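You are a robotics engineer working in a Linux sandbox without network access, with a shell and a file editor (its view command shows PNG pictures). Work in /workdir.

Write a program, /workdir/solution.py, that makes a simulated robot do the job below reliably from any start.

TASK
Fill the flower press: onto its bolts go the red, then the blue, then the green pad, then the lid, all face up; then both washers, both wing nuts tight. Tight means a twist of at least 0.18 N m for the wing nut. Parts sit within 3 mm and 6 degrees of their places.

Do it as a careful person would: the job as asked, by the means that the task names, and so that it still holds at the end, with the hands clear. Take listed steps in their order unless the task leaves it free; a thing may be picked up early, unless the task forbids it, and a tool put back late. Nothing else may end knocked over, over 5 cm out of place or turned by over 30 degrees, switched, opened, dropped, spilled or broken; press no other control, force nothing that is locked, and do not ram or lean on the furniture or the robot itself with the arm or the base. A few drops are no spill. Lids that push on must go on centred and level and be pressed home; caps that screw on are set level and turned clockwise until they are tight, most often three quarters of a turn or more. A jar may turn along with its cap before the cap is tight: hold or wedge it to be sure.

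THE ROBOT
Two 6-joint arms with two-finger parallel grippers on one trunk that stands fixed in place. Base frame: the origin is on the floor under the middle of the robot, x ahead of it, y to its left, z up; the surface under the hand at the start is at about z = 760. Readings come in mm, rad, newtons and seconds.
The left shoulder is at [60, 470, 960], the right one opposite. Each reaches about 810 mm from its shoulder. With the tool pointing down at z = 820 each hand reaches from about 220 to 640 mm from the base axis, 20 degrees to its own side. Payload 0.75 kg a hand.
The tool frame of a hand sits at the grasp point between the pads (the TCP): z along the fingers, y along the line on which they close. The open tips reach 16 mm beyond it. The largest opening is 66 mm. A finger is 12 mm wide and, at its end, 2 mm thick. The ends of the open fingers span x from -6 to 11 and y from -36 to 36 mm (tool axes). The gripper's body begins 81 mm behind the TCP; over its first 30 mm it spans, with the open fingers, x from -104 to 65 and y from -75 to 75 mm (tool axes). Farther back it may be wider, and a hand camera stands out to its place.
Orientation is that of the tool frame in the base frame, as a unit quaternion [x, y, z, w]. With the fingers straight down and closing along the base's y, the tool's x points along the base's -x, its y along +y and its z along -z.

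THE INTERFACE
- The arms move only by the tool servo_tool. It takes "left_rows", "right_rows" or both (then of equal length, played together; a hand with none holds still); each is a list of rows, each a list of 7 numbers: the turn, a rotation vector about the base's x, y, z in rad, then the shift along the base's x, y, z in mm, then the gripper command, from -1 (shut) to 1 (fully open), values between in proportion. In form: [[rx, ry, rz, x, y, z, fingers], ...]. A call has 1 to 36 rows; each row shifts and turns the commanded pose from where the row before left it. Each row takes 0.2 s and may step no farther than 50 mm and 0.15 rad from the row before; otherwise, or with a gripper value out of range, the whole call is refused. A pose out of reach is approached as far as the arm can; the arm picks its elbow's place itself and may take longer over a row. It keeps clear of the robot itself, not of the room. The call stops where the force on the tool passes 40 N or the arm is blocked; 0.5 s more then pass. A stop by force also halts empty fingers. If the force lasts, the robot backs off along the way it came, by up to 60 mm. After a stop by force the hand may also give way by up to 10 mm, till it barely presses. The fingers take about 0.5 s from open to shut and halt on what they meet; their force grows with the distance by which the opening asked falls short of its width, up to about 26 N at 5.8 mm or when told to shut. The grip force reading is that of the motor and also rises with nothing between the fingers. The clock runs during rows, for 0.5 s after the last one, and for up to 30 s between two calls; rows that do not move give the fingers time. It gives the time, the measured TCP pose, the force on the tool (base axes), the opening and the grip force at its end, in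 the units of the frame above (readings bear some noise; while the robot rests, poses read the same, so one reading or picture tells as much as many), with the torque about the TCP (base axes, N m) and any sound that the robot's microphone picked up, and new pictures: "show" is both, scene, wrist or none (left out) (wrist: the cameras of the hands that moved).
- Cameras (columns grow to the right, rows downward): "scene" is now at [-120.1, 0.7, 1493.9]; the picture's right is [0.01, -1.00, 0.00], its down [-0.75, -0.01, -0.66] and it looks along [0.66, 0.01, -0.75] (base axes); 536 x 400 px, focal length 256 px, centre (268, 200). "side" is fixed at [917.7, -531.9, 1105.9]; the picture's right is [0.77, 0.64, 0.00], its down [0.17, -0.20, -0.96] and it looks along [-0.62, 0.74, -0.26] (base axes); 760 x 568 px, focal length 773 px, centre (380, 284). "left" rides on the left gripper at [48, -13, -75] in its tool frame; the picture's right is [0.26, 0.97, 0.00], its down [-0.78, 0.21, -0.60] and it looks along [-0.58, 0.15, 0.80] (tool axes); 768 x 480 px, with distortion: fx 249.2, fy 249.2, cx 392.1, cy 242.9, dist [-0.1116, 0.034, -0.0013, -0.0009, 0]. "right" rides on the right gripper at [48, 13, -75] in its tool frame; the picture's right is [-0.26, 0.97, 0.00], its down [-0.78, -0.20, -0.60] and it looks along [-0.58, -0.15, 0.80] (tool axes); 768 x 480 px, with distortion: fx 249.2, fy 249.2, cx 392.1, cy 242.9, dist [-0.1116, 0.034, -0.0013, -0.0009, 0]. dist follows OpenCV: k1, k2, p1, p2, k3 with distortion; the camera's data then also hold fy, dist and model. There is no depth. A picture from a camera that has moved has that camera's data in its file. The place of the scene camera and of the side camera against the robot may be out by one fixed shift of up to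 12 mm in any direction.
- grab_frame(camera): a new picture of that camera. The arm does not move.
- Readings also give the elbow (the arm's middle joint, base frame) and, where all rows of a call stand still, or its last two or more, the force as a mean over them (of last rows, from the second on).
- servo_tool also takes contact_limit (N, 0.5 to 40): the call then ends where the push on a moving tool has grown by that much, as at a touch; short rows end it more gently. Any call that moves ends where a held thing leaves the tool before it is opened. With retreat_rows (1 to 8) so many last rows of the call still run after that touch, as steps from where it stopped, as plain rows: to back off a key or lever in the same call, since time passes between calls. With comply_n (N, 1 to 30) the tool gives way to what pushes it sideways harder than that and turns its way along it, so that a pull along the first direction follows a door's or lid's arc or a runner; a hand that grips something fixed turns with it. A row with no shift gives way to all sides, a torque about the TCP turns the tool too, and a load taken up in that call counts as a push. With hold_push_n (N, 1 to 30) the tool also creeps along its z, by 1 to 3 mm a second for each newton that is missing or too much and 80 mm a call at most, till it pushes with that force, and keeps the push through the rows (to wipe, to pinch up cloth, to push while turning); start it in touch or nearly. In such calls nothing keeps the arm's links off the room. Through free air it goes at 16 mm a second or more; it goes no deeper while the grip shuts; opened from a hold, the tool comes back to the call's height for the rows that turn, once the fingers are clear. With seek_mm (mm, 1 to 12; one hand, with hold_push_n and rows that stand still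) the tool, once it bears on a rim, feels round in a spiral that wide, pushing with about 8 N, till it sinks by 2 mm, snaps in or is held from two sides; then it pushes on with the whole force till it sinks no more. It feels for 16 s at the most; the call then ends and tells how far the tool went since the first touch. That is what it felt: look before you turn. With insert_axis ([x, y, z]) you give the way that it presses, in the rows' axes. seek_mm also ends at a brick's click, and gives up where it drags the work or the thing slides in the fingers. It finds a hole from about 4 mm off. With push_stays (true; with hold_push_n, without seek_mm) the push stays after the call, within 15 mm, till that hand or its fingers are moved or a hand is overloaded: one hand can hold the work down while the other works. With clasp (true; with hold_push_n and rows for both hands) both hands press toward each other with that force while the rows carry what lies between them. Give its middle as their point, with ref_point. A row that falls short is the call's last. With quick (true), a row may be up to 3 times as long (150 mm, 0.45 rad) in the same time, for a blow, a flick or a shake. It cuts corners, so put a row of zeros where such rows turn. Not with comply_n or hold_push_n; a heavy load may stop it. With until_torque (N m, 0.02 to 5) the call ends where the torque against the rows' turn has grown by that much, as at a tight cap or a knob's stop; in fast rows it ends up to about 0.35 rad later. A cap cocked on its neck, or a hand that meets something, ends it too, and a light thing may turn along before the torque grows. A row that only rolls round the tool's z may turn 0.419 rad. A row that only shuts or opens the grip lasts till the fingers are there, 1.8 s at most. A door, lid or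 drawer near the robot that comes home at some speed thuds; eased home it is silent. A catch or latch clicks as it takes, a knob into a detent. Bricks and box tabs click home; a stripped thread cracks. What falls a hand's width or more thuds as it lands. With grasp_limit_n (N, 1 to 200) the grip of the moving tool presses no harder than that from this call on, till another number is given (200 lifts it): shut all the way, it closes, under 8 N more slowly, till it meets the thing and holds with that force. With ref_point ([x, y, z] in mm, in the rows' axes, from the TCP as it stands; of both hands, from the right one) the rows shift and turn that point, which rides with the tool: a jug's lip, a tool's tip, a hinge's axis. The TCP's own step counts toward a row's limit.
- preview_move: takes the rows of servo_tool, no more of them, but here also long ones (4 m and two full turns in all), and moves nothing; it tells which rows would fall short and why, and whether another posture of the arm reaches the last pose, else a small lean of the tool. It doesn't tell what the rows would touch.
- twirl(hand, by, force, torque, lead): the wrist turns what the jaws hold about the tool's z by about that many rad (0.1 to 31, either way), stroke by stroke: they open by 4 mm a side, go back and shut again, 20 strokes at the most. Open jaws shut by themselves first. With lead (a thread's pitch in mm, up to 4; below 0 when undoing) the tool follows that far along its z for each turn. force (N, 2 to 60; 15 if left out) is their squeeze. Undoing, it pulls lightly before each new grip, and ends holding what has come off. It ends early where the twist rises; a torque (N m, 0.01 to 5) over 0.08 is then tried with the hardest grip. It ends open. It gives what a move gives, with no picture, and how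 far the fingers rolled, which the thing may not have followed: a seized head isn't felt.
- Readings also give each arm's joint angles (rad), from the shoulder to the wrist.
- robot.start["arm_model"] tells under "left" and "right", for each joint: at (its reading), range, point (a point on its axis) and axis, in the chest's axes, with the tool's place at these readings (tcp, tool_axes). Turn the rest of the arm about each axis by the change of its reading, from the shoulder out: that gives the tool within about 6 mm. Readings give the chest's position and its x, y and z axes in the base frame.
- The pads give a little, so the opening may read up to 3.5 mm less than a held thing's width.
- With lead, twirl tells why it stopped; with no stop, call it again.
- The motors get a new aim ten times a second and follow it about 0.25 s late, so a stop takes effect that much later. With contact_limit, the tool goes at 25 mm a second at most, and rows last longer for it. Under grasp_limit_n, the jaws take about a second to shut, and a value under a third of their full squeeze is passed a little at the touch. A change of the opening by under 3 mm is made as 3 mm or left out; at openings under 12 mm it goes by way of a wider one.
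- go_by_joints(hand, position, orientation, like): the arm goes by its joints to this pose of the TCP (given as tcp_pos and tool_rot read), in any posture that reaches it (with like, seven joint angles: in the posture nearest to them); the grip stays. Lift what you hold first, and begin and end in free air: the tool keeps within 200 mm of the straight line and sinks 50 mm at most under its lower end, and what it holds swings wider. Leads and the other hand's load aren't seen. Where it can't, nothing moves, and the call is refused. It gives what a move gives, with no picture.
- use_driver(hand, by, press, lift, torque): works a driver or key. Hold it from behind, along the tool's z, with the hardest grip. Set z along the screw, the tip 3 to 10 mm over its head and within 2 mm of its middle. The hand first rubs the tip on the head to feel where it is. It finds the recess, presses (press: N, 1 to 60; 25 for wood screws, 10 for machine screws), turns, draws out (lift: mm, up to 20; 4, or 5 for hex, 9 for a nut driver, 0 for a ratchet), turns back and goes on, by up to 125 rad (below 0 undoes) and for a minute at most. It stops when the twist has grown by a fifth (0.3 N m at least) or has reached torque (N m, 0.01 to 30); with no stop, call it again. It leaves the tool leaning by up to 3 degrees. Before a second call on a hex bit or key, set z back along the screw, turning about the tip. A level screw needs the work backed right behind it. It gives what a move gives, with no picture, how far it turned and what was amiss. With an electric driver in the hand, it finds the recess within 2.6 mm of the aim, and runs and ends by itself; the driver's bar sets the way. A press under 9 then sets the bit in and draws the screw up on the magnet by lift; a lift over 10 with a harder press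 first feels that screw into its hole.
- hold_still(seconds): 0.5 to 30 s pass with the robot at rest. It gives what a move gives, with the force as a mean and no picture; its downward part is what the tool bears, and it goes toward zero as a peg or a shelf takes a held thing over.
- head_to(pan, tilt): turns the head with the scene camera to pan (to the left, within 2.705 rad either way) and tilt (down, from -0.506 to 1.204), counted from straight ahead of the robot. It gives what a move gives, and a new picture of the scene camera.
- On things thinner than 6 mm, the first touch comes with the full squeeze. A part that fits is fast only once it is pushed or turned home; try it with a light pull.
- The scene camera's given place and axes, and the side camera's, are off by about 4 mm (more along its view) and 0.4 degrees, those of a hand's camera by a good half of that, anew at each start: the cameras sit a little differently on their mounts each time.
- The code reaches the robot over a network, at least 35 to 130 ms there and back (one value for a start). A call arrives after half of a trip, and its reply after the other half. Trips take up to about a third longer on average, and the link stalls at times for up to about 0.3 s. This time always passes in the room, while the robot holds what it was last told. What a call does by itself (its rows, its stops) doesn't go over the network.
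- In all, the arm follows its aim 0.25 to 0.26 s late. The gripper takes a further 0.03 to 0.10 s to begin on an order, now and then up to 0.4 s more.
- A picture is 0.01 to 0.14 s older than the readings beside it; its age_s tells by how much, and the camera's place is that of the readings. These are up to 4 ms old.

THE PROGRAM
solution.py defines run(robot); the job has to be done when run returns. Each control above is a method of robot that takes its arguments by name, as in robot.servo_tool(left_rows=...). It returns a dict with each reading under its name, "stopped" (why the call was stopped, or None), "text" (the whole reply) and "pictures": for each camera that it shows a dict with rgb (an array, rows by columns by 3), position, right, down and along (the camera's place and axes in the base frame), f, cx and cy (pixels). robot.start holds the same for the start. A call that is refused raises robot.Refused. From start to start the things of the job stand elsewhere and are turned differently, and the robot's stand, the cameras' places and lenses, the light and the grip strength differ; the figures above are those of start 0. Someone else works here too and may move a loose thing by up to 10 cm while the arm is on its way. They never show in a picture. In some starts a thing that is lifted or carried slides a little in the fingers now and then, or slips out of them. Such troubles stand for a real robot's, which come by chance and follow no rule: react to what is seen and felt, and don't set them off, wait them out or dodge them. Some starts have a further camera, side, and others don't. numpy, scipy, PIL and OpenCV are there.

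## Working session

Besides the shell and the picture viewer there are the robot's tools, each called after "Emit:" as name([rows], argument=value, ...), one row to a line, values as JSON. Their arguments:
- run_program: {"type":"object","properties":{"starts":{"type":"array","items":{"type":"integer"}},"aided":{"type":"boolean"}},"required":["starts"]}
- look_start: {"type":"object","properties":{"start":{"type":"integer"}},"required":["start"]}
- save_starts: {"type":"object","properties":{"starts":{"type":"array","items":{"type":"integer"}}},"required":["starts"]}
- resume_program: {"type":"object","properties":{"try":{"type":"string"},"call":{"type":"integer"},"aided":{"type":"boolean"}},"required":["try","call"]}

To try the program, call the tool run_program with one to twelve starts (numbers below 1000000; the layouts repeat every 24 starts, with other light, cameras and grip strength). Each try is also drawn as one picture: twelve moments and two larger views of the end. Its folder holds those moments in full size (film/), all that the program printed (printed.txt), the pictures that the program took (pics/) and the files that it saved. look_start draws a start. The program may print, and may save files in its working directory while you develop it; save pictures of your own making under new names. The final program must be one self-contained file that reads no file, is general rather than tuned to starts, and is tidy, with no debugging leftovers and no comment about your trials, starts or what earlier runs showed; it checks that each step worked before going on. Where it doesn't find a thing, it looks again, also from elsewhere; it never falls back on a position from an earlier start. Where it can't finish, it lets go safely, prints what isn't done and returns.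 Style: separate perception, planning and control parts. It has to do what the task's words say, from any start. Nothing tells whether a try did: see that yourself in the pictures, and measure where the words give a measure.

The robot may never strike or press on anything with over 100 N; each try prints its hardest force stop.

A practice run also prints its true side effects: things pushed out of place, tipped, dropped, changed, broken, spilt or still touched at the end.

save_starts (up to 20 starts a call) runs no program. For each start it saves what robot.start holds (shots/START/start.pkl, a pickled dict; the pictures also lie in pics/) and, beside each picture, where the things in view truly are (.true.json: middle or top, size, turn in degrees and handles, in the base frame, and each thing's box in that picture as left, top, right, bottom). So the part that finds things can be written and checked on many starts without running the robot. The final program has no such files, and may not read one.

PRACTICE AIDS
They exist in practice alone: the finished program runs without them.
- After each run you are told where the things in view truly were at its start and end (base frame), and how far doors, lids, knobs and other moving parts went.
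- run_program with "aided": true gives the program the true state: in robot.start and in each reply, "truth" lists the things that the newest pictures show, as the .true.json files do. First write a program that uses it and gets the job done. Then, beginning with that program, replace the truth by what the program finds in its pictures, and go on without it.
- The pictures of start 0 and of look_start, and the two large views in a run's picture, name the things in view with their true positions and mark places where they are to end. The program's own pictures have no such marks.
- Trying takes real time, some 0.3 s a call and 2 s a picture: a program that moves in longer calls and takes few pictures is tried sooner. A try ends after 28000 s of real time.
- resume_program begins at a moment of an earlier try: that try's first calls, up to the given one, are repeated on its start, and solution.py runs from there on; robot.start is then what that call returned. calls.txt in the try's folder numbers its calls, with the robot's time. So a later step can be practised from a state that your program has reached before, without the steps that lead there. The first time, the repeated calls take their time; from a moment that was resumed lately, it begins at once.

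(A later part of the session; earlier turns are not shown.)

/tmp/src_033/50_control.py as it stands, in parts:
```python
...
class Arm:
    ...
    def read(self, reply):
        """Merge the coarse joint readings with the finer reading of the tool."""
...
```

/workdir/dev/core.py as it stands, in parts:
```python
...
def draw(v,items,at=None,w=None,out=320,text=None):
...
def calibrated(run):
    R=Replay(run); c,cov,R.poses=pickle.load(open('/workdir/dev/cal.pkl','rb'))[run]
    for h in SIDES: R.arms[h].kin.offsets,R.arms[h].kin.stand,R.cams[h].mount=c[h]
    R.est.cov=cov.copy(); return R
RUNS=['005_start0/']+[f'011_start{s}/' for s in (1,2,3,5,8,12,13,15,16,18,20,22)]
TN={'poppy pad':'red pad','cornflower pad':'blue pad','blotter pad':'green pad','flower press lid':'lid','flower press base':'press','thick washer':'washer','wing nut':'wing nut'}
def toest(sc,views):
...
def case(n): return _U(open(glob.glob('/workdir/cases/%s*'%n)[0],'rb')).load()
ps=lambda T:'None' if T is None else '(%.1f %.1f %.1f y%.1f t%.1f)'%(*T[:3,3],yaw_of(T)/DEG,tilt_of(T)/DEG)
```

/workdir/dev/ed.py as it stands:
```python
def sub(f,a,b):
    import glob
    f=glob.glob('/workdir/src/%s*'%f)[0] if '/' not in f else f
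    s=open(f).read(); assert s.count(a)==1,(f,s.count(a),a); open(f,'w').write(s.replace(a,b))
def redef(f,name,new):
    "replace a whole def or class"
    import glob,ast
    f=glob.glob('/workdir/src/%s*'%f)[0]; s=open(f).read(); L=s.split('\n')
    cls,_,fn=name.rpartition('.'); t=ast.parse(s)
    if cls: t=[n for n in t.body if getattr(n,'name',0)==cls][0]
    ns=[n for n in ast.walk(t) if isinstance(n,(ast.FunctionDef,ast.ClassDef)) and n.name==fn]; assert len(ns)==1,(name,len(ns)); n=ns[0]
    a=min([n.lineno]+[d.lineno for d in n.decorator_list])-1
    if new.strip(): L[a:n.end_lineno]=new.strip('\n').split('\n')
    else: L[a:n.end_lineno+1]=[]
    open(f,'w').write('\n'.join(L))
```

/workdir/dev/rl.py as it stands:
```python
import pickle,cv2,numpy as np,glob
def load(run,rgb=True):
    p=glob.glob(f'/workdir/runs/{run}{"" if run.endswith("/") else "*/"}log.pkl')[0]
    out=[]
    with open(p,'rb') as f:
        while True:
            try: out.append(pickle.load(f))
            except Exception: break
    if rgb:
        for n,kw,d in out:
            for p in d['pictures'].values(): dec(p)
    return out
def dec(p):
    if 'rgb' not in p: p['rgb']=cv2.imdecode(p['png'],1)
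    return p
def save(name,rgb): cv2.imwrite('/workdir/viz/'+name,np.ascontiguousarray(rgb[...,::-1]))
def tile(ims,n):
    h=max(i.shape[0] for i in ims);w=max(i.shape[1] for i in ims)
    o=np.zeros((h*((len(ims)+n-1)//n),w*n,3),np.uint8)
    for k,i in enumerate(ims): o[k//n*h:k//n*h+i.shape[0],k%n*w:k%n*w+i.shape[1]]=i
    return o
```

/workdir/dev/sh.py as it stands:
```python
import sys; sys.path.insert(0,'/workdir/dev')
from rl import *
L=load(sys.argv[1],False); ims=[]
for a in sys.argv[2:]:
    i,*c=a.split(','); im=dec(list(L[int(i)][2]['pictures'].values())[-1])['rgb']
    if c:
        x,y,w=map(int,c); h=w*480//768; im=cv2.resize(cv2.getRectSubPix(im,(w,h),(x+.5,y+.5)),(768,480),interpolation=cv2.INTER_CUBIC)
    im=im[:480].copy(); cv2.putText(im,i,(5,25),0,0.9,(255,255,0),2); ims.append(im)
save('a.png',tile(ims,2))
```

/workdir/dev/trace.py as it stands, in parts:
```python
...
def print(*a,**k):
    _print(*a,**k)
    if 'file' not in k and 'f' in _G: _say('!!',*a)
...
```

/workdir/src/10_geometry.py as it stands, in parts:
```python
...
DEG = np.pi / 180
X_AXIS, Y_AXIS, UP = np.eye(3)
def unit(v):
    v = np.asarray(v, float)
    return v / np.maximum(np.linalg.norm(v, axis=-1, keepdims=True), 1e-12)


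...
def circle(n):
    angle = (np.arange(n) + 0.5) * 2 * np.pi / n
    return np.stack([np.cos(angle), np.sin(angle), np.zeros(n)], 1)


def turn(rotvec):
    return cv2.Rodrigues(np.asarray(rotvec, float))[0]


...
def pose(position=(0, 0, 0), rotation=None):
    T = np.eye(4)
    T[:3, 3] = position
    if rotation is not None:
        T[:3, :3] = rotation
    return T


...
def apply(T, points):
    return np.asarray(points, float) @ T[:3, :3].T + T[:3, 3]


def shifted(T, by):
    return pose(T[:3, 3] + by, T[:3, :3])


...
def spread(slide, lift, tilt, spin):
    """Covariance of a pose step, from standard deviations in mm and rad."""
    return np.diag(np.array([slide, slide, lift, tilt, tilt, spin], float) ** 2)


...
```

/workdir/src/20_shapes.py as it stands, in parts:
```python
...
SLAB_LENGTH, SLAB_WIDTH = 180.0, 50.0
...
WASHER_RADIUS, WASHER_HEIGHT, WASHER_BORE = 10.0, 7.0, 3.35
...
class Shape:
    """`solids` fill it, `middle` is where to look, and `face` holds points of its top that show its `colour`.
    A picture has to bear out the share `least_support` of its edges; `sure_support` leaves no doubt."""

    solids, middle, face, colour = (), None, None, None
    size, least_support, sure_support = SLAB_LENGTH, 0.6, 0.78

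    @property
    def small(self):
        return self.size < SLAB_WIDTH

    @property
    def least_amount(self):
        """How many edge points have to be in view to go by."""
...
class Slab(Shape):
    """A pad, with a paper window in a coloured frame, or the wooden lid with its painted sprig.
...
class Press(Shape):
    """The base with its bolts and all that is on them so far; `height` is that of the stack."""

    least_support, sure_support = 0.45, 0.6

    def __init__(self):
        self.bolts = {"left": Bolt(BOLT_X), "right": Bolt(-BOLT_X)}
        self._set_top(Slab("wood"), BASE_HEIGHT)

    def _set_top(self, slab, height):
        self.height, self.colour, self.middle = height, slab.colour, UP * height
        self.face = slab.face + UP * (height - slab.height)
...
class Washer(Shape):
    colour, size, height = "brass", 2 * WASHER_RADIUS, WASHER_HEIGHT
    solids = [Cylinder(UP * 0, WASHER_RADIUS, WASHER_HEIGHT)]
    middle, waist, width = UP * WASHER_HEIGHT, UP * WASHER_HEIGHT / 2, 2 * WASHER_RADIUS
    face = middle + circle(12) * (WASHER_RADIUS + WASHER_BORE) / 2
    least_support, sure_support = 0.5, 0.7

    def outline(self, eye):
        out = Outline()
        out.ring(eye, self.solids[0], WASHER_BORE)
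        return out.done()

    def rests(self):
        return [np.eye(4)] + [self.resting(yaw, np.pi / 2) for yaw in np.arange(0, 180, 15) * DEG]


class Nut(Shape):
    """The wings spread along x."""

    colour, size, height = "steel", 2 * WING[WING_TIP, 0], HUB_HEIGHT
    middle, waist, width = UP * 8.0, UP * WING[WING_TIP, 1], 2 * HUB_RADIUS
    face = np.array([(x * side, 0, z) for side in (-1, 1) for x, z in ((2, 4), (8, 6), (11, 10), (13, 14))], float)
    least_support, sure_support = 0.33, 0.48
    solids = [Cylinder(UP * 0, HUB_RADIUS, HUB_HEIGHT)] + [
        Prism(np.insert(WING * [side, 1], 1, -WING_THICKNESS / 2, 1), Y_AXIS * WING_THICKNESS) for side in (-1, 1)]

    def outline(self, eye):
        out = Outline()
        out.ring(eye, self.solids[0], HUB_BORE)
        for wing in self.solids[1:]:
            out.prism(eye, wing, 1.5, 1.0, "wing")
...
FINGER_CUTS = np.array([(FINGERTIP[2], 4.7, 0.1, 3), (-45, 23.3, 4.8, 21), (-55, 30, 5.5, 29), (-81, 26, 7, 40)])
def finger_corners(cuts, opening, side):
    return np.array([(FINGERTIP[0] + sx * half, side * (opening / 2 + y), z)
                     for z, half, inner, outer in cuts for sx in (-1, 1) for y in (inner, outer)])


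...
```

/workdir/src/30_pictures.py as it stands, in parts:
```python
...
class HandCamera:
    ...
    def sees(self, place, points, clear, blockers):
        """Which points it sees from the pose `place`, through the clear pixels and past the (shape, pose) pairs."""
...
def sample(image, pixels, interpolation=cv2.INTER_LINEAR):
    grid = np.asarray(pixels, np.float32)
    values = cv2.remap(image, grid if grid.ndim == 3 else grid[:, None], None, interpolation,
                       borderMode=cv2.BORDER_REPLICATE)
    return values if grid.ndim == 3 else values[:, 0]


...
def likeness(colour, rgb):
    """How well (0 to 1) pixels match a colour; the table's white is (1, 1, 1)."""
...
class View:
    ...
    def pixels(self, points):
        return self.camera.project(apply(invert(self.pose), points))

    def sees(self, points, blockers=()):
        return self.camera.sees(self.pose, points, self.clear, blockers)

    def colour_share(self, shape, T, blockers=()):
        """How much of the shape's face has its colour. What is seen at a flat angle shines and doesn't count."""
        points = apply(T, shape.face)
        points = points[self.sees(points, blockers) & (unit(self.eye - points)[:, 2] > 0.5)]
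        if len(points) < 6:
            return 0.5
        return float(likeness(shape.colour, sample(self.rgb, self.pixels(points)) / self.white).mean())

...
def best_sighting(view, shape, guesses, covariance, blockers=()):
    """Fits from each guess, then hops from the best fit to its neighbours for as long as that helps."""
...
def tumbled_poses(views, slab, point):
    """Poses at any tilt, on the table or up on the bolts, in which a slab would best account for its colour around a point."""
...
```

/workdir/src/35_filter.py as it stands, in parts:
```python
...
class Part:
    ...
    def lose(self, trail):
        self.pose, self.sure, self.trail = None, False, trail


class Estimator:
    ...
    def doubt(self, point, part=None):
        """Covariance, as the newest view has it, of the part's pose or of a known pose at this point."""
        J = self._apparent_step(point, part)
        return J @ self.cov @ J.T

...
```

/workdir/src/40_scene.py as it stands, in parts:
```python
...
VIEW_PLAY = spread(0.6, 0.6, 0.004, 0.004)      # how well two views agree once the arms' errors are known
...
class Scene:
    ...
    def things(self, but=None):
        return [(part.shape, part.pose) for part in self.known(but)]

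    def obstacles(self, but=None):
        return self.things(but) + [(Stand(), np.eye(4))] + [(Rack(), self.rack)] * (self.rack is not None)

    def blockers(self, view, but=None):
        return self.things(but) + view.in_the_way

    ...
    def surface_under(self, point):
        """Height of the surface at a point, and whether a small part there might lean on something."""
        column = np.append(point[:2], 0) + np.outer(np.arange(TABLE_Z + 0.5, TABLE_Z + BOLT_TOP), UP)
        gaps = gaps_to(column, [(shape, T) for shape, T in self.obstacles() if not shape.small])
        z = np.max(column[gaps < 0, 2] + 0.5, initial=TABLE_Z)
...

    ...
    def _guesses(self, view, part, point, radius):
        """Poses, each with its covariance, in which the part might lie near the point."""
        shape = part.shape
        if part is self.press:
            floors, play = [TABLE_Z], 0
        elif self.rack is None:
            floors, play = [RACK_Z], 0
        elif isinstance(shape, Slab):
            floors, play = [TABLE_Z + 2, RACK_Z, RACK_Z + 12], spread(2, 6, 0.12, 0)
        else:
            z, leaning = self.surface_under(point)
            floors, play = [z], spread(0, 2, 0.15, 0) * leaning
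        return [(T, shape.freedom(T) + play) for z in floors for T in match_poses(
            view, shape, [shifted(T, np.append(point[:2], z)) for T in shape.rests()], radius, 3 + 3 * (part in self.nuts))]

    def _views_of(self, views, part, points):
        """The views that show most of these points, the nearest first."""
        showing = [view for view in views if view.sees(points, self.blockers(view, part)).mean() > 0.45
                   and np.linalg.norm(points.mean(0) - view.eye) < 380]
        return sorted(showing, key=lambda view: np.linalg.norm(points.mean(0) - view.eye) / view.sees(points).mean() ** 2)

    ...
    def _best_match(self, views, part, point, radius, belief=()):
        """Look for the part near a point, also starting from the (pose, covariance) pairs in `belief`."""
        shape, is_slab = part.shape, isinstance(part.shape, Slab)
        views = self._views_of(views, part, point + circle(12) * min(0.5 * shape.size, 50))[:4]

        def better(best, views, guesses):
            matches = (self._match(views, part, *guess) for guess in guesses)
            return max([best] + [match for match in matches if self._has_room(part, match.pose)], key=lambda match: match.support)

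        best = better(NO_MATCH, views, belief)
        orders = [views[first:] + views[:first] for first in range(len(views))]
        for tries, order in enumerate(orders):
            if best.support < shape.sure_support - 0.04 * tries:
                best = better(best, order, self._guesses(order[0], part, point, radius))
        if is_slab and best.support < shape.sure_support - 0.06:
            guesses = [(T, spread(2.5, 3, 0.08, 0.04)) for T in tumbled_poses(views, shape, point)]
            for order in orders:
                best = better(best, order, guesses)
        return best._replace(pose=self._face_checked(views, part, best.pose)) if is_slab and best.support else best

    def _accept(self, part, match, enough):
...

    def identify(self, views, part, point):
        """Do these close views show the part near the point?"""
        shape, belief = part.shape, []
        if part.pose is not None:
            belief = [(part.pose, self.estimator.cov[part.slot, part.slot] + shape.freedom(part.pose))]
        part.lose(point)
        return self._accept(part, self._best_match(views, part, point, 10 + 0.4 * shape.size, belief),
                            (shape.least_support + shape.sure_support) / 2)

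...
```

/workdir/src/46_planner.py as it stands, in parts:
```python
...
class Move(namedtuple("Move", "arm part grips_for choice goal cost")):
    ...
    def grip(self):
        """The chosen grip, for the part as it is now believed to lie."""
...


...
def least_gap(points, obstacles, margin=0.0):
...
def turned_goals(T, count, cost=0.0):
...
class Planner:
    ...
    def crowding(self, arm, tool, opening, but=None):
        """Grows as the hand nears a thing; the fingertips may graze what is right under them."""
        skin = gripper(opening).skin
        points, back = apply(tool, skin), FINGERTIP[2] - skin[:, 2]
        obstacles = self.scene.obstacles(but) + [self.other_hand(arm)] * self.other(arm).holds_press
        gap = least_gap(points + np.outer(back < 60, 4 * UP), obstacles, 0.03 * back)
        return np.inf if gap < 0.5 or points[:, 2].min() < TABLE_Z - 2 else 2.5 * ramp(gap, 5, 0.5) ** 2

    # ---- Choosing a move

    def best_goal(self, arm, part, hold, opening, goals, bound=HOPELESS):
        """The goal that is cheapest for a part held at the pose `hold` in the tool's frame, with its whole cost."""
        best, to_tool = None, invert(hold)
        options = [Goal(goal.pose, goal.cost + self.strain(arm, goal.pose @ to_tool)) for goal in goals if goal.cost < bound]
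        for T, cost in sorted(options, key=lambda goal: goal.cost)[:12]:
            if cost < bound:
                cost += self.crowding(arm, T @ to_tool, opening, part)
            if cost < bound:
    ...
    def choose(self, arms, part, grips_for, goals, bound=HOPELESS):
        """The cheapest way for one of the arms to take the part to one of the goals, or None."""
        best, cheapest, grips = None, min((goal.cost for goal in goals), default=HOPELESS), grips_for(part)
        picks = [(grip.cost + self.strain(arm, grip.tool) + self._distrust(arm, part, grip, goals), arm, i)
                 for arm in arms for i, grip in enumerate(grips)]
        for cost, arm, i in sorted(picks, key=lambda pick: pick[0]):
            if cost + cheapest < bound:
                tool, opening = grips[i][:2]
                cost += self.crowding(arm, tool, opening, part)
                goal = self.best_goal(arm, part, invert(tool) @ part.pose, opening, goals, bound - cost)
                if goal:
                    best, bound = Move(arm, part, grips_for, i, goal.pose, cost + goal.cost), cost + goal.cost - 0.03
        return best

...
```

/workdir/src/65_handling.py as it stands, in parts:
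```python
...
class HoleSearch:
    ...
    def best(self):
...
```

```bash
cd /workdir; export OMP_NUM_THREADS=1 OPENBLAS_NUM_THREADS=1; cat > /tmp/c1.py <<'E'
exec(open('/workdir/dev/core.py').read())
ims=[]
for n in sys.argv[1:]:
    job,views,part,point,truth=case(n); s=job.scene; part.lose(point)
    m=s._best_match(views,part,point,25); print(n,m.support,ps(m.pose))
    for v in views:
        T=m.pose if m.support else pose(point)
        sg=best_sighting(v,part.shape,[T],VIEW_PLAY,s.blockers(v,part))
        ims.append(draw(v,[(part.shape,sg.pose,(255,0,0))],apply(T,part.shape.middle),50,300,'%.2f c%.2f n%d'%(sg.support,v.colour_share(part.shape,sg.pose),sg.amount)))
save('a.png',tile(ims,6))
E
python3 /tmp/c1.py 034_74_341 034_88_418 034_88_657 034_90_472; grep -n "lid\|!!" runs/034_start90/trace.txt | sed -n 1,60p
```

```text
034_74_341 0.5346683875395246 (487.2 233.3 770.0 y92.2 t90.0)
034_88_418 0.5861494398367983 (509.2 -33.5 770.0 y171.0 t90.0)
034_88_657 0.4688974449360135 (292.4 91.7 776.0 y141.1 t90.0)
034_90_472 0.7422045751296378 (403.1 77.6 758.2 y-0.0 t10.1)
9:  71   137  _accept -> lid True 0.78 (362.6 -69.6 772.8 y90.0 t0.2)
16:      lid (362.6 -69.6 772.8 y90.0 t0.2) True
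33:  85   187 !! Setback in 'put the red pad on': injected drop
65: 141   298 !! Setback in 'put the blue pad on': injected drop
109: 210   429 == put the lid on cpu 55
110: 210   429 pick left lid (362.6 -69.6 772.8 y90.0 t0.2) stacking_grips c0.2 lean 20/20 goal (452.0 66.4 801.1 y101.1 t0.1)
111: 214   435  _follow -> lid Slab 0.88 n93 d[ 0.08  0.48 -0.43 -0.2  -0.25 -0.05]
112: 217   438  _follow -> lid Slab 0.86 n96 d[ 0.28 -0.12  0.03  0.   -0.21  0.02]
115: 222   450 DROP lid (447.6 41.2 840.4 y97.1 t0.7) 0.0
116: 222   450 !! Setback in 'put the lid on': injected drop
117: 224   455 inspect lid [447.94  38.25 808.  ]
119: 235   472 _accept -> lid False 0.58 (430.5 18.5 785.6 y96.4 t91.2)
120: 235   472 _accept -> lid False 0.52 (430.5 17.3 799.2 y96.3 t97.0)
121: 235   472 _accept -> lid False 0.00 None
122: 235   472 inspect lid [424. -12. 778.]
123: 244   516 _accept -> lid False 0.00 None
124: 281   597 _accept -> lid False 0.40 (472.0 82.4 765.0 y100.3 t4.3)
125: 281   597 _accept -> lid False 0.00 None
126: 281   597 _accept -> lid False 0.00 None
127: 281   597 inspect lid [421.  15. 778.]
129: 290   639 _accept -> lid False 0.48 (416.5 30.9 831.7 y88.8 t116.7)
130: 290   639 inspect lid [328. 390. 778.]
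131: 300   680 _accept -> lid False 0.00 None
132: 300   680 inspect lid [460. 375. 778.]
133: 309   707 _accept -> lid False 0.00 None
137: 346   780 _accept -> lid True 0.78 (421.8 16.6 783.3 y96.5 t68.9)
138: 346   780 pick right lid (421.8 16.6 783.3 y96.5 t68.9) edge_grips c4.5 lean -23/-16 goal (356.7 -69.4 789.1 y90.0 t40.0)
139: 351   813  _follow -> lid Slab 0.81 n48 d[-0.32 -0.14  0.03 -0.13  0.61  0.22]
140: 354   816  _follow -> lid Slab 0.89 n73 d[-1.01 -1.04 -2.32  0.05 -0.09 -0.08]
144: 367   840 inspect lid [348.06 -69.46 806.  ]
148: 377   858 _accept -> lid True 0.82 (348.3 -72.3 774.0 y79.9 t0.6)
149: 377   858 pick left lid (348.3 -72.3 774.0 y79.9 t0.6) stacking_grips c0.7 lean 29/30 goal (452.1 66.4 801.1 y101.1 t0.1)
150: 383   877  _follow -> lid Slab 0.91 n88 d[-0.16 -0.59 -1.75 -0.46 -0.12 -0.13]
151: 386   880  _follow -> lid Slab 0.88 n93 d[ 0.11  0.03  0.38 -0.15 -0.23 -0.03]
172: 423   939 _follow -> lid Slab 0.86 n83 d[-0.24 -0.44  0.93  0.15 -0.05  0.26]
179: 434   952 !! Setback in 'put the left washer on': the washer is no longer where it was
189: 459   997 !! Setback in 'put the left washer on': injected drop
193: 472  1020 !! Setback in 'put the left washer on': no hand can get at the washer
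196: 481  1047 !! Setback in 'put the left washer on': no hand can get at the washer
199: 490  1074 !! Setback in 'put the left washer on': no hand can get at the washer
202: 499  1100 !! Setback in 'put the left washer on': no hand can get at the washer
205: 508  1126 !! Setback in 'put the left washer on': no hand can get at the washer
206: 509  1145 !! Not done: put the left washer on; put the right washer on; find both wing nuts; stand the wing nuts up; tighten the right wing nut; tighten the left wing nut; slide the press back to its place
```

View /workdir/viz/a.png

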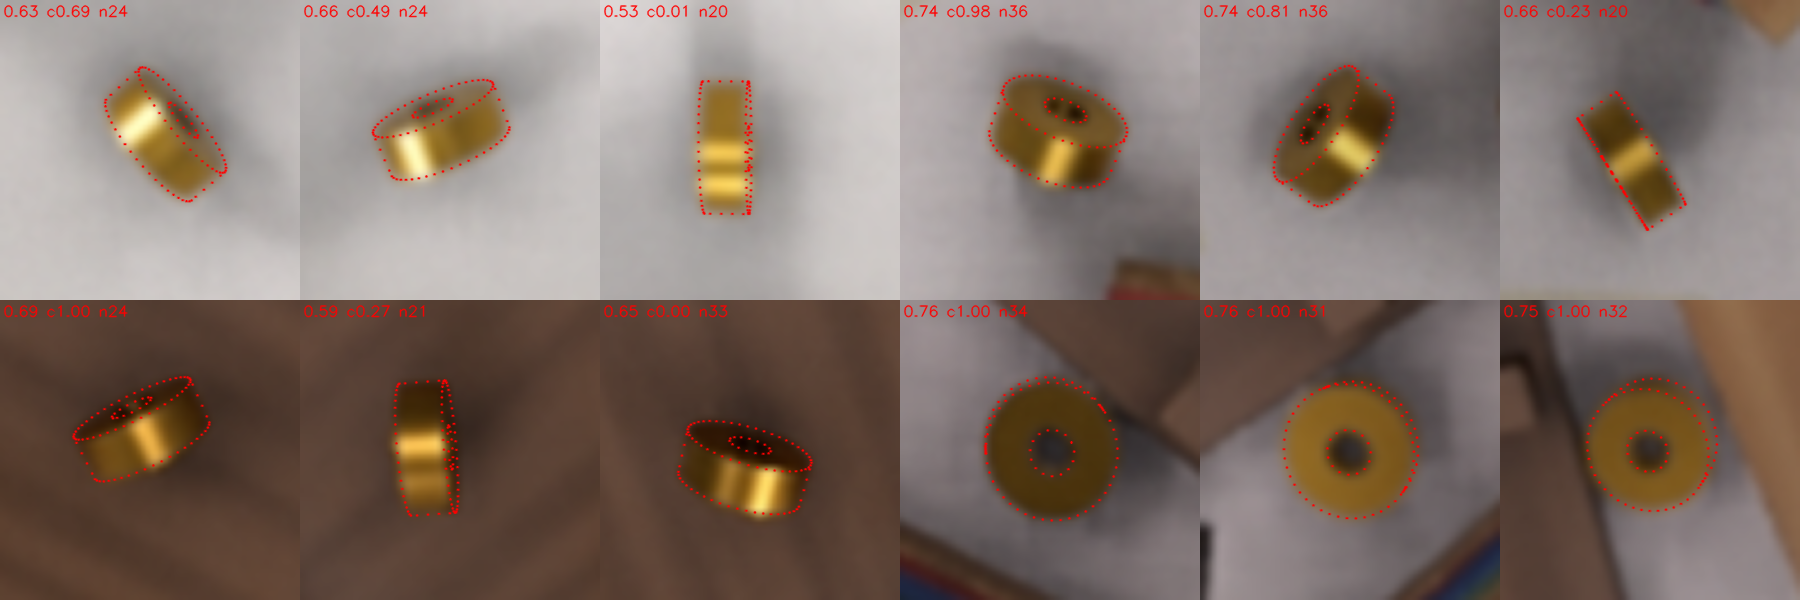

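```bash
cd /workdir; export OMP_NUM_THREADS=1 OPENBLAS_NUM_THREADS=1; cat > /tmp/e1.py <<'E'
exec(open('/workdir/dev/ed.py').read())
sub('20','''    face = middle + circle(12) * (WASHER_RADIUS + WASHER_BORE) / 2''','''    face = waist + circle(12) * (WASHER_RADIUS + WASHER_BORE) / 2''')
E
python3 /tmp/e1.py; grep -n "\.face" src/*.py; python3 /tmp/c1.py 034_74_341 034_88_418 034_88_657 034_88_609 034_88_370 034_90_472; cat src/10_geometry.py | grep -n "^def "
```

```text
src/20_shapes.py:199:        self.face = np.array([(x, y, self.height) for x in along for y in (-19, -11, 11, 19)])
src/20_shapes.py:258:        self.face = slab.face + UP * (height - slab.height)
src/30_pictures.py:128:        points = apply(T, shape.face)
src/30_pictures.py:285:                               (on_plane(apply(T, shape.face)), [0, 0, 0.6 / len(shape.face)])):
src/30_pictures.py:295:                np.abs(apply(T, shape.face) - apply(other, shape.face)).max() > 3 + 0.04 * shape.size for other in best):
src/40_scene.py:182:        core = apply(T, part.shape.face - UP * part.shape.height / 2)
src/40_scene.py:290:                if view.colour_share(shape, T, blockers) < 0.4 or view.sees(apply(T, shape.face), blockers).mean() < 0.7:
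034_74_341 0.5772069298618859 (487.2 233.3 770.0 y91.9 t90.0)
034_88_418 0.666487177472539 (509.2 -33.4 770.0 y171.1 t90.0)
034_88_657 0.6129561464242361 (292.4 92.0 776.0 y141.1 t90.0)
034_88_609 0.6174147640105593 (292.4 92.2 776.0 y140.6 t90.0)
034_88_370 0.6738189762018493 (510.3 -26.6 770.0 y-9.0 t90.0)
034_90_472 0.7422045751296378 (403.1 77.6 758.2 y-0.0 t10.1)
10:def unit(v):
15:def wrap(angle, period=2 * np.pi):
19:def skew(v):
23:def circle(n):
28:def turn(rotvec):
32:def rotvec_of(matrix):
40:def pose(position=(0, 0, 0), rotation=None):
48:def level_pose(x, y, z, yaw):
52:def invert(T):
56:def apply(T, points):
60:def shifted(T, by):
64:def hinged(T, point, rotvec):
69:def yaw_of(T):
73:def angle_between(a, b):
77:def nudged(T, step):
82:def step_between(A, B):
87:def carried_step(lever):
94:def spread(slide, lift, tilt, spin):
99:def tilt_of(T):
103:def flat_distance(a, b):
107:def azimuth_of(v):
111:def ramp(value, zero, one):
```

```bash
cd /workdir; python3 dev/sh.py 034_start90/ 229 232 235 290
```

```text
(no output)
```

View /workdir/viz/a.png

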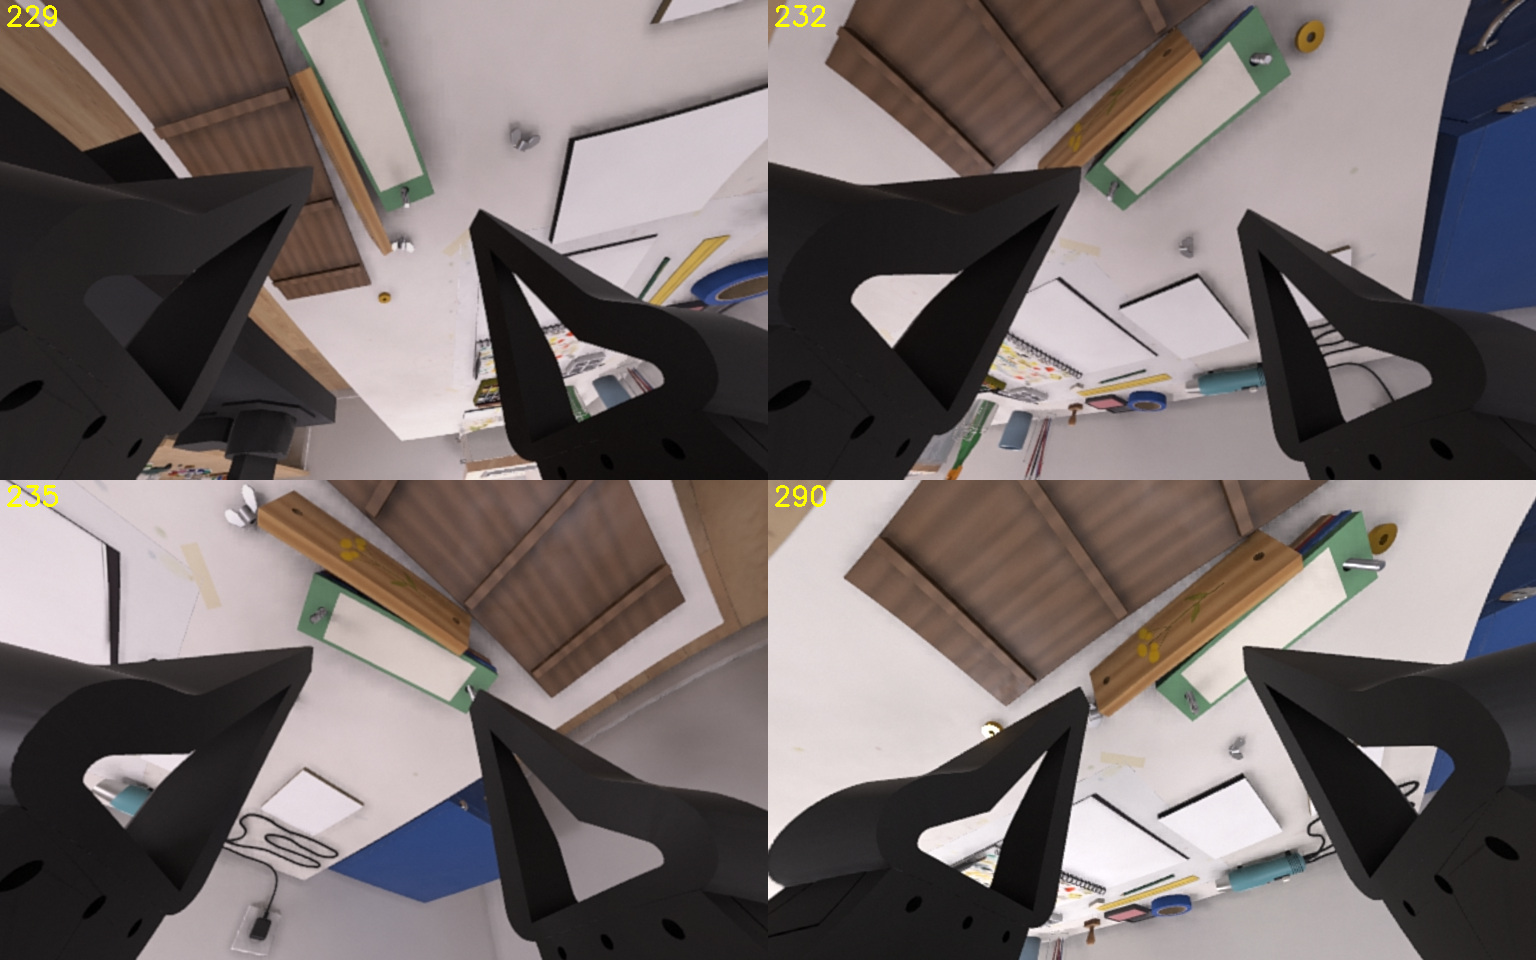

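```bash
cd /workdir; export OMP_NUM_THREADS=1 OPENBLAS_NUM_THREADS=1; cat > /tmp/e1.py <<'E'
exec(open('/workdir/dev/ed.py').read())
sub('20','''and `face` holds points of its top that show its `colour`.
    A picture has to bear out the share `least_support` of its edges; `sure_support` leaves no doubt."""

    solids, middle, face, colour = (), None, None, None
    size, least_support, sure_support = SLAB_LENGTH, 0.6, 0.78''','''and `face` holds points that show its `colour`.
    A picture has to bear out the share `least_support` of its edges. To find it anew takes `fair_support`
    in close views from all around, or `sure_support` in any views."""

    solids, middle, face, colour = (), None, None, None
    size, least_support, fair_support, sure_support = SLAB_LENGTH, 0.6, 0.69, 0.78''')
sub('20','least_support, sure_support = 0.45, 0.6','least_support, fair_support, sure_support = 0.45, 0.52, 0.6')
sub('20','least_support, sure_support = 0.5, 0.7','least_support, fair_support, sure_support = 0.5, 0.54, 0.7')
sub('20','least_support, sure_support = 0.33, 0.48','least_support, fair_support, sure_support = 0.33, 0.4, 0.48')
sub('40','''        return self._accept(part, self._best_match(views, part, point, 10 + 0.4 * shape.size, belief),
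                            (shape.least_support + shape.sure_support) / 2)''','''        return self._accept(part, self._best_match(views, part, point, 10 + 0.4 * shape.size, belief), shape.fair_support)''')
sub('40','''        core = apply(T, part.shape.face - UP * part.shape.height / 2)''','''        core = apply(T, part.shape.face * [1, 1, 0] + UP * part.shape.height / 2)''')
sub('40','''            z, leaning = self.surface_under(point)
            floors, play = [z], spread(0, 2, 0.15, 0) * leaning
''','''            floors, play = [self.surface_under(point)[0]], 0
''')
sub('40','''    def _views_of(self''','''    def _leaning_guesses(self, views, part, point, radius):
        """The same for a part that leans on something."""
        if isinstance(part.shape, Slab):
            return [(T, spread(2.5, 3, 0.08, 0.04)) for T in tumbled_poses(views, part.shape, point)]
        if part.shape.small and self.surface_under(point)[1]:
            return [(shifted(T, UP * 2), play + spread(0, 2, 0.15, 0))
                    for view in views[:2] for T, play in self._guesses(view, part, point, radius)]
        return []

    def _views_of(self''')
sub('40','''        if is_slab and best.support < shape.sure_support - 0.06:
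            guesses = [(T, spread(2.5, 3, 0.08, 0.04)) for T in tumbled_poses(views, shape, point)]
''','''        if best.support < shape.sure_support - 0.06:
            guesses = self._leaning_guesses(views, part, point, radius)
''')
sub('46','''    # ---- Choosing a move
''','''    def pinches_more(self, grip, part):
        """Would the closing fingers catch something besides the part?"""
        swept = np.linspace(*(finger_corners(FINGER_CUTS[:1], grip.opening, side) for side in (-1, 1)), 14).reshape(-1, 3)
        return least_gap(apply(grip.tool, swept) + UP * 2, self.scene.obstacles(part)) < 0

    # ---- Choosing a move
''')
sub('46','''            if cost + cheapest < bound:
''','''            if cost + cheapest < bound and not self.pinches_more(grips[i], part):
''')
E
python3 /tmp/e1.py; python3 /tmp/c1.py 034_74_341 034_88_657 034_90_472; cat > /tmp/c2.py <<'E'
exec(open('/workdir/dev/core.py').read())
job,views,part,point,truth=case('034_90_472'); s=job.scene; print(s.identify(views,part,point),ps(part.pose)); P=job.planner
b=job.bolts['left']; goals=turned_goals(job.press.pose@pose(b.foot+UP*b.seat),24)
m=P.choose(job.arms.values(),part,upright_grips,goals); print(m and (m.cost,m.arm.side))
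for n in ('034_90_235','034_90_290','034_90_244'):
    job,views,part,point,truth=case(n); s=job.scene; part.lose(point); ims=[]
    print(n,[ps(T) for T in tumbled_poses(views,part.shape,point)[:4]])
    if n[-1]=='5':
        for v in views: ims.append((v.rgb*(.35+.65*likeness('wood',v.rgb/v.white)[...,None]*[0,2,0])).clip(0,255).astype(np.uint8))
        save('a.png',tile(ims,2))
E
python3 /tmp/c2.py
```

```text
034_74_341 0.5772069298618859 (487.2 233.3 770.0 y91.9 t90.0)
034_88_657 0.6129561464242361 (292.4 92.0 776.0 y141.1 t90.0)
034_90_472 0.6951158702943497 (402.2 78.7 760.0 y-0.0 t0.0)
True (402.2 78.7 760.0 y-0.0 t0.0)
(np.float64(1.0992867427110806), 'left')
034_90_235 ['(413.9 13.7 788.5 y95.4 t97.9)', '(417.4 14.4 791.3 y96.5 t75.4)', '(428.1 7.7 810.0 y-81.1 t104.8)', '(418.5 52.2 835.9 y89.8 t109.4)']
034_90_290 ['(410.0 16.7 825.3 y88.1 t58.7)', '(410.8 16.7 821.1 y88.1 t61.0)', '(411.8 25.4 810.0 y88.3 t61.6)', '(411.1 19.9 816.6 y87.7 t62.7)']
034_90_244 ['(404.2 22.3 838.4 y62.7 t57.6)', '(412.7 27.4 840.0 y61.4 t116.3)', '(406.6 -1.3 840.0 y125.4 t68.6)', '(402.8 21.8 832.8 y63.9 t60.3)']
```

View /workdir/viz/a.png

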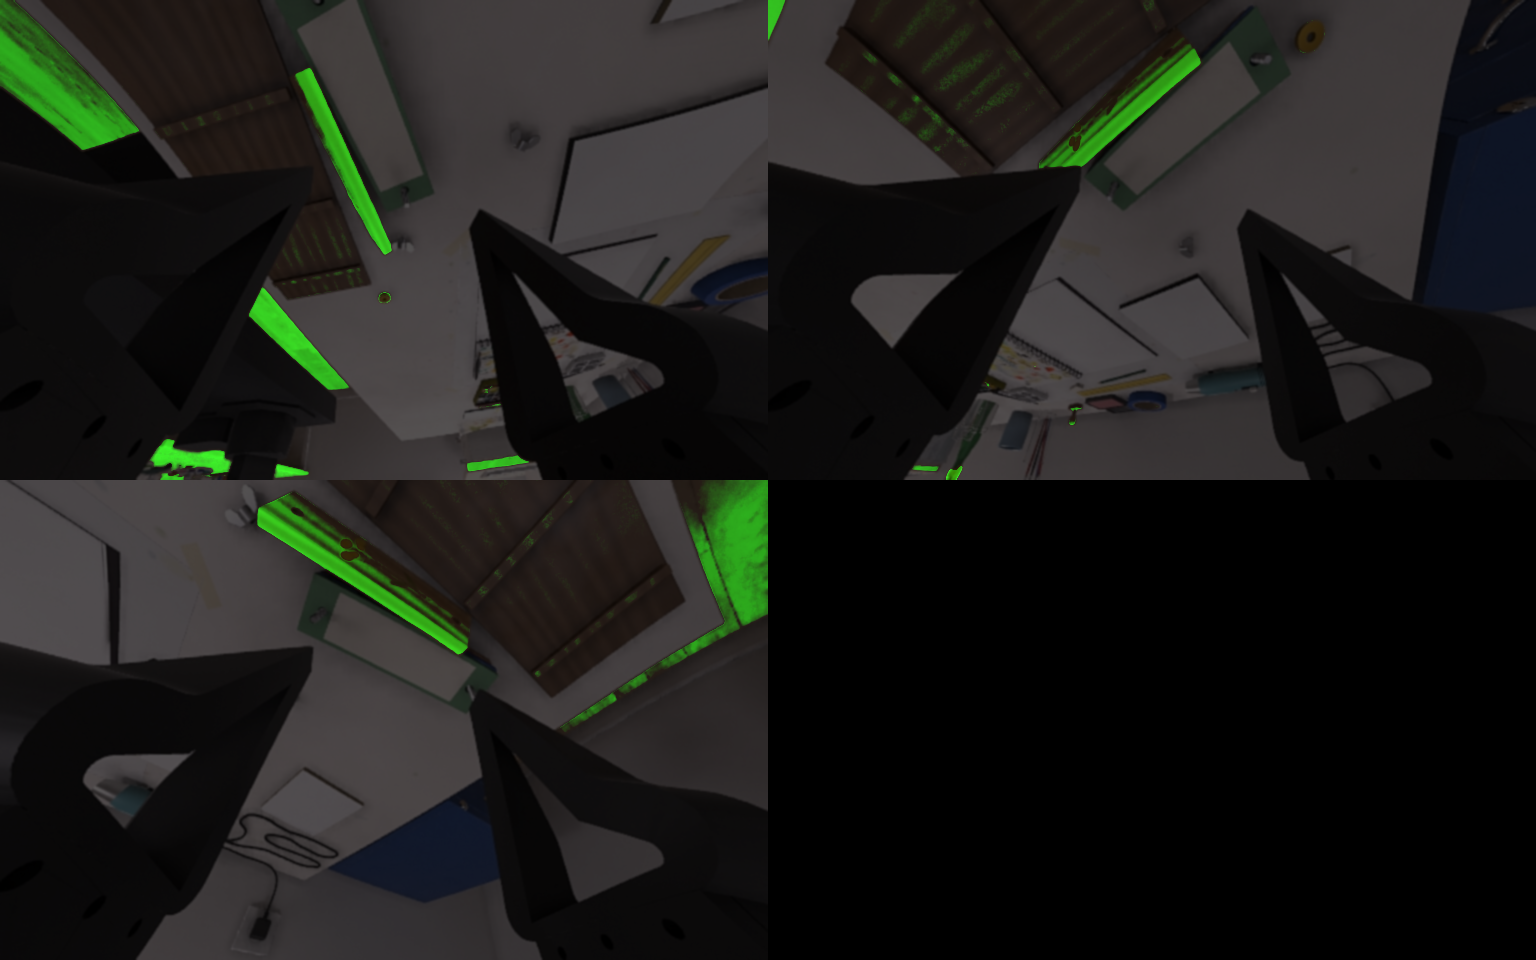

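```bash
cd /workdir; export OMP_NUM_THREADS=1 OPENBLAS_NUM_THREADS=1; cat > /tmp/c3.py <<'E'
exec(open('/workdir/dev/core.py').read())
def st(v,pts,bl):
    pts=pts[v.sees(pts,bl)&(unit(v.eye-pts)[:,2]>.6)]
    if len(pts)<20: return np.zeros((0,4))
    c=sample(v.rgb,v.pixels(pts))/v.white; h=cv2.cvtColor(c[None].astype(np.float32),cv2.COLOR_RGB2HSV)[0]; return np.c_[h,h[:,1]*h[:,2]]
def rep(n,a):
    a=np.vstack(a)
    if len(a): print(n,len(a),*np.percentile(a,[3,50,97],0).T)
g=lambda a,b,z:np.array([(x,y,z) for x in np.linspace(-a,a,30) for y in np.linspace(-b,b,8)])
for n in ('034_90_235','034_90_290'):
    job,views,part,point,truth=case(n); s=job.scene
    T=pose((421.8,16.6,783.3),turn(UP*96.5*DEG)@turn(-X_AXIS*68.9*DEG))
    rep('lean',[st(v,apply(T,g(85,21,12)),[]) for v in views if unit(v.eye-T[:3,3])@T[:3,2]>.15])
    rep('rack',[st(v,apply(s.rack,g(195,60,8)),[(part.shape,T)]+s.things()) for v in views])
for run in RUNS[1::2]:
    R=calibrated(run); vs=[R.view(i) for i in R.idx[:14]]; P=R.poses
    if isinstance(P,dict): P={k:v for k,v in P.items()}
    pr=P['press']; pads=[P[k] for k in ('red pad','blue pad','green pad') if P.get(k) is not None] if 'red pad' in P else [P[k] for k in ('red','blue','green') if P.get(k) is not None]
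    rep(run+'base',[st(v,apply(pr,g(62,20,14)),[]) for v in vs])
    c=(pads[1][:3,3]+pads[2][:3,3])/2; T=pose(c-UP*7,pads[1][:3,:3])
    rep(run+'rack',[st(v,apply(T,np.vstack([g(8,50,0)+[sx*104,0,0] for sx in (-1,1) if abs(apply(T,[sx*104,0,0])[1])<abs(c[1])])),[(Slab('red'),p) for p in pads]) for v in vs])
E
python3 /tmp/c3.py
```

```text
lean 444 [27.97 29.7  41.74] [0.42 0.51 0.69] [0.41 0.52 0.63] [0.2  0.27 0.43]
rack 361 [19.62 23.34 25.21] [0.24 0.33 0.46] [0.25 0.47 0.56] [0.09 0.15 0.19]
lean 671 [28.64 30.42 42.83] [0.33 0.5  0.69] [0.43 0.54 0.64] [0.17 0.26 0.41]
rack 351 [18.76 23.79 26.01] [0.17 0.3  0.37] [0.29 0.51 0.57] [0.07 0.15 0.18]Traceback (most recent call last):
  File "/tmp/c3.py", line 18, in <module>
    pr=P['press']; pads=[P[k] for k in ('red pad','blue pad','green pad') if P.get(k) is not None] if 'red pad' in P else [P[k] for k in ('red','blue','green') if P.get(k) is not None]
       ~^^^^^^^^^
KeyError: 'press'
```

```bash
cd /workdir; export OMP_NUM_THREADS=1 OPENBLAS_NUM_THREADS=1; python3 - <<'E'
import pickle; d=pickle.load(open('/workdir/dev/cal.pkl','rb')); print(list(list(d.values())[1][2]))
s=open('/tmp/c3.py').read()
s=s.replace("P['press']","P['base']").replace("for n in ('034_90_235','034_90_290')","for n in ()").replace("RUNS[1::2]","RUNS[1:]")
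open('/tmp/c3.py','w').write(s)
E
python3 /tmp/c3.py
```

```text
['poppy pad', 'cornflower pad', 'blotter pad', 'flower press base']Traceback (most recent call last):
  File "/tmp/c3.py", line 18, in <module>
    pr=P['base']; pads=[P[k] for k in ('red pad','blue pad','green pad') if P.get(k) is not None] if 'red pad' in P else [P[k] for k in ('red','blue','green') if P.get(k) is not None]
       ~^^^^^^^^
KeyError: 'base'
```

```bash
cd /workdir; export OMP_NUM_THREADS=1 OPENBLAS_NUM_THREADS=1; python3 - <<'E'
import re
s=open('/tmp/c3.py').read()
s=re.sub(r"    pr=P\[.*\n","    pr=P['flower press base']; pads=[P[k] for k in ('poppy pad','cornflower pad','blotter pad')]\n",s)
open('/tmp/c3.py','w').write(s)
E
python3 /tmp/c3.py
```

```text
011_start1/base 1844 [27.54 30.61 32.8 ] [0.35 0.42 0.48] [0.62 0.76 0.91] [0.25 0.32 0.36]
011_start1/rack 943 [ 11.52  20.34 249.58] [0.14 0.25 0.37] [0.37 0.44 0.51] [0.06 0.11 0.16]
011_start2/base 1646 [25.45 31.07 33.26] [0.28 0.45 0.51] [0.67 0.78 0.98] [0.26 0.34 0.4 ]
011_start2/rack 915 [ 18.39  23.01 232.04] [0.15 0.3  0.36] [0.33 0.43 0.57] [0.07 0.13 0.17]
011_start3/base 1900 [27.55 30.92 33.25] [0.3  0.42 0.49] [0.67 0.77 0.91] [0.26 0.32 0.36]
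011_start3/rack 1006 [ 15.96  21.94 106.7 ] [0.18 0.27 0.33] [0.36 0.44 0.52] [0.07 0.12 0.15]
011_start5/base 1496 [24.03 26.95 31.12] [0.35 0.45 0.5 ] [0.7  0.84 1.  ] [0.31 0.37 0.46]
011_start5/rack 849 [  8.27  15.39 244.44] [0.18 0.27 0.34] [0.33 0.46 0.57] [0.08 0.13 0.18]
011_start8/base 1771 [26.24 30.46 32.96] [0.27 0.44 0.5 ] [0.65 0.76 0.96] [0.24 0.33 0.37]
011_start8/rack 873 [ 11.68  21.15 237.4 ] [0.14 0.27 0.33] [0.34 0.44 0.55] [0.06 0.11 0.15]
011_start12/base 1671 [28.54 31.08 33.09] [0.38 0.44 0.49] [0.65 0.77 0.95] [0.29 0.34 0.38]
011_start12/rack 927 [ 15.86  22.48 241.33] [0.17 0.29 0.4 ] [0.36 0.44 0.52] [0.08 0.12 0.2 ]
011_start13/base 1550 [26.78 30.66 33.19] [0.31 0.4  0.46] [0.63 0.76 0.91] [0.25 0.3  0.35]
011_start13/rack 885 [  6.07  20.85 258.71] [0.11 0.25 0.36] [0.26 0.39 0.47] [0.04 0.1  0.16]
011_start15/base 1696 [27.7  30.85 33.38] [0.32 0.45 0.51] [0.63 0.76 0.89] [0.27 0.33 0.39]
011_start15/rack 930 [ 17.58  23.14 239.5 ] [0.17 0.3  0.39] [0.34 0.43 0.5 ] [0.07 0.12 0.17]
011_start16/base 1865 [28.21 31.12 33.56] [0.2  0.43 0.49] [0.59 0.74 0.88] [0.11 0.32 0.37]
011_start16/rack 931 [ 11.7   23.11 244.23] [0.15 0.3  0.4 ] [0.33 0.41 0.52] [0.06 0.12 0.18]
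011_start18/base 1863 [27.93 30.69 32.89] [0.32 0.44 0.5 ] [0.64 0.76 0.92] [0.27 0.33 0.37]
011_start18/rack 785 [ 15.42  20.78 249.25] [0.16 0.26 0.34] [0.29 0.4  0.51] [0.06 0.1  0.14]
011_start20/base 1974 [27.75 30.45 32.66] [0.36 0.45 0.51] [0.64 0.75 0.86] [0.28 0.34 0.38]
011_start20/rack 876 [ 16.33  22.49 248.57] [0.14 0.27 0.36] [0.34 0.43 0.51] [0.07 0.12 0.15]
011_start22/base 1955 [28.38 31.31 33.58] [0.33 0.44 0.5 ] [0.66 0.77 0.86] [0.28 0.33 0.38]
011_start22/rack 831 [16.56 22.28 96.8 ] [0.17 0.28 0.33] [0.33 0.41 0.49] [0.07 0.11 0.13]
```

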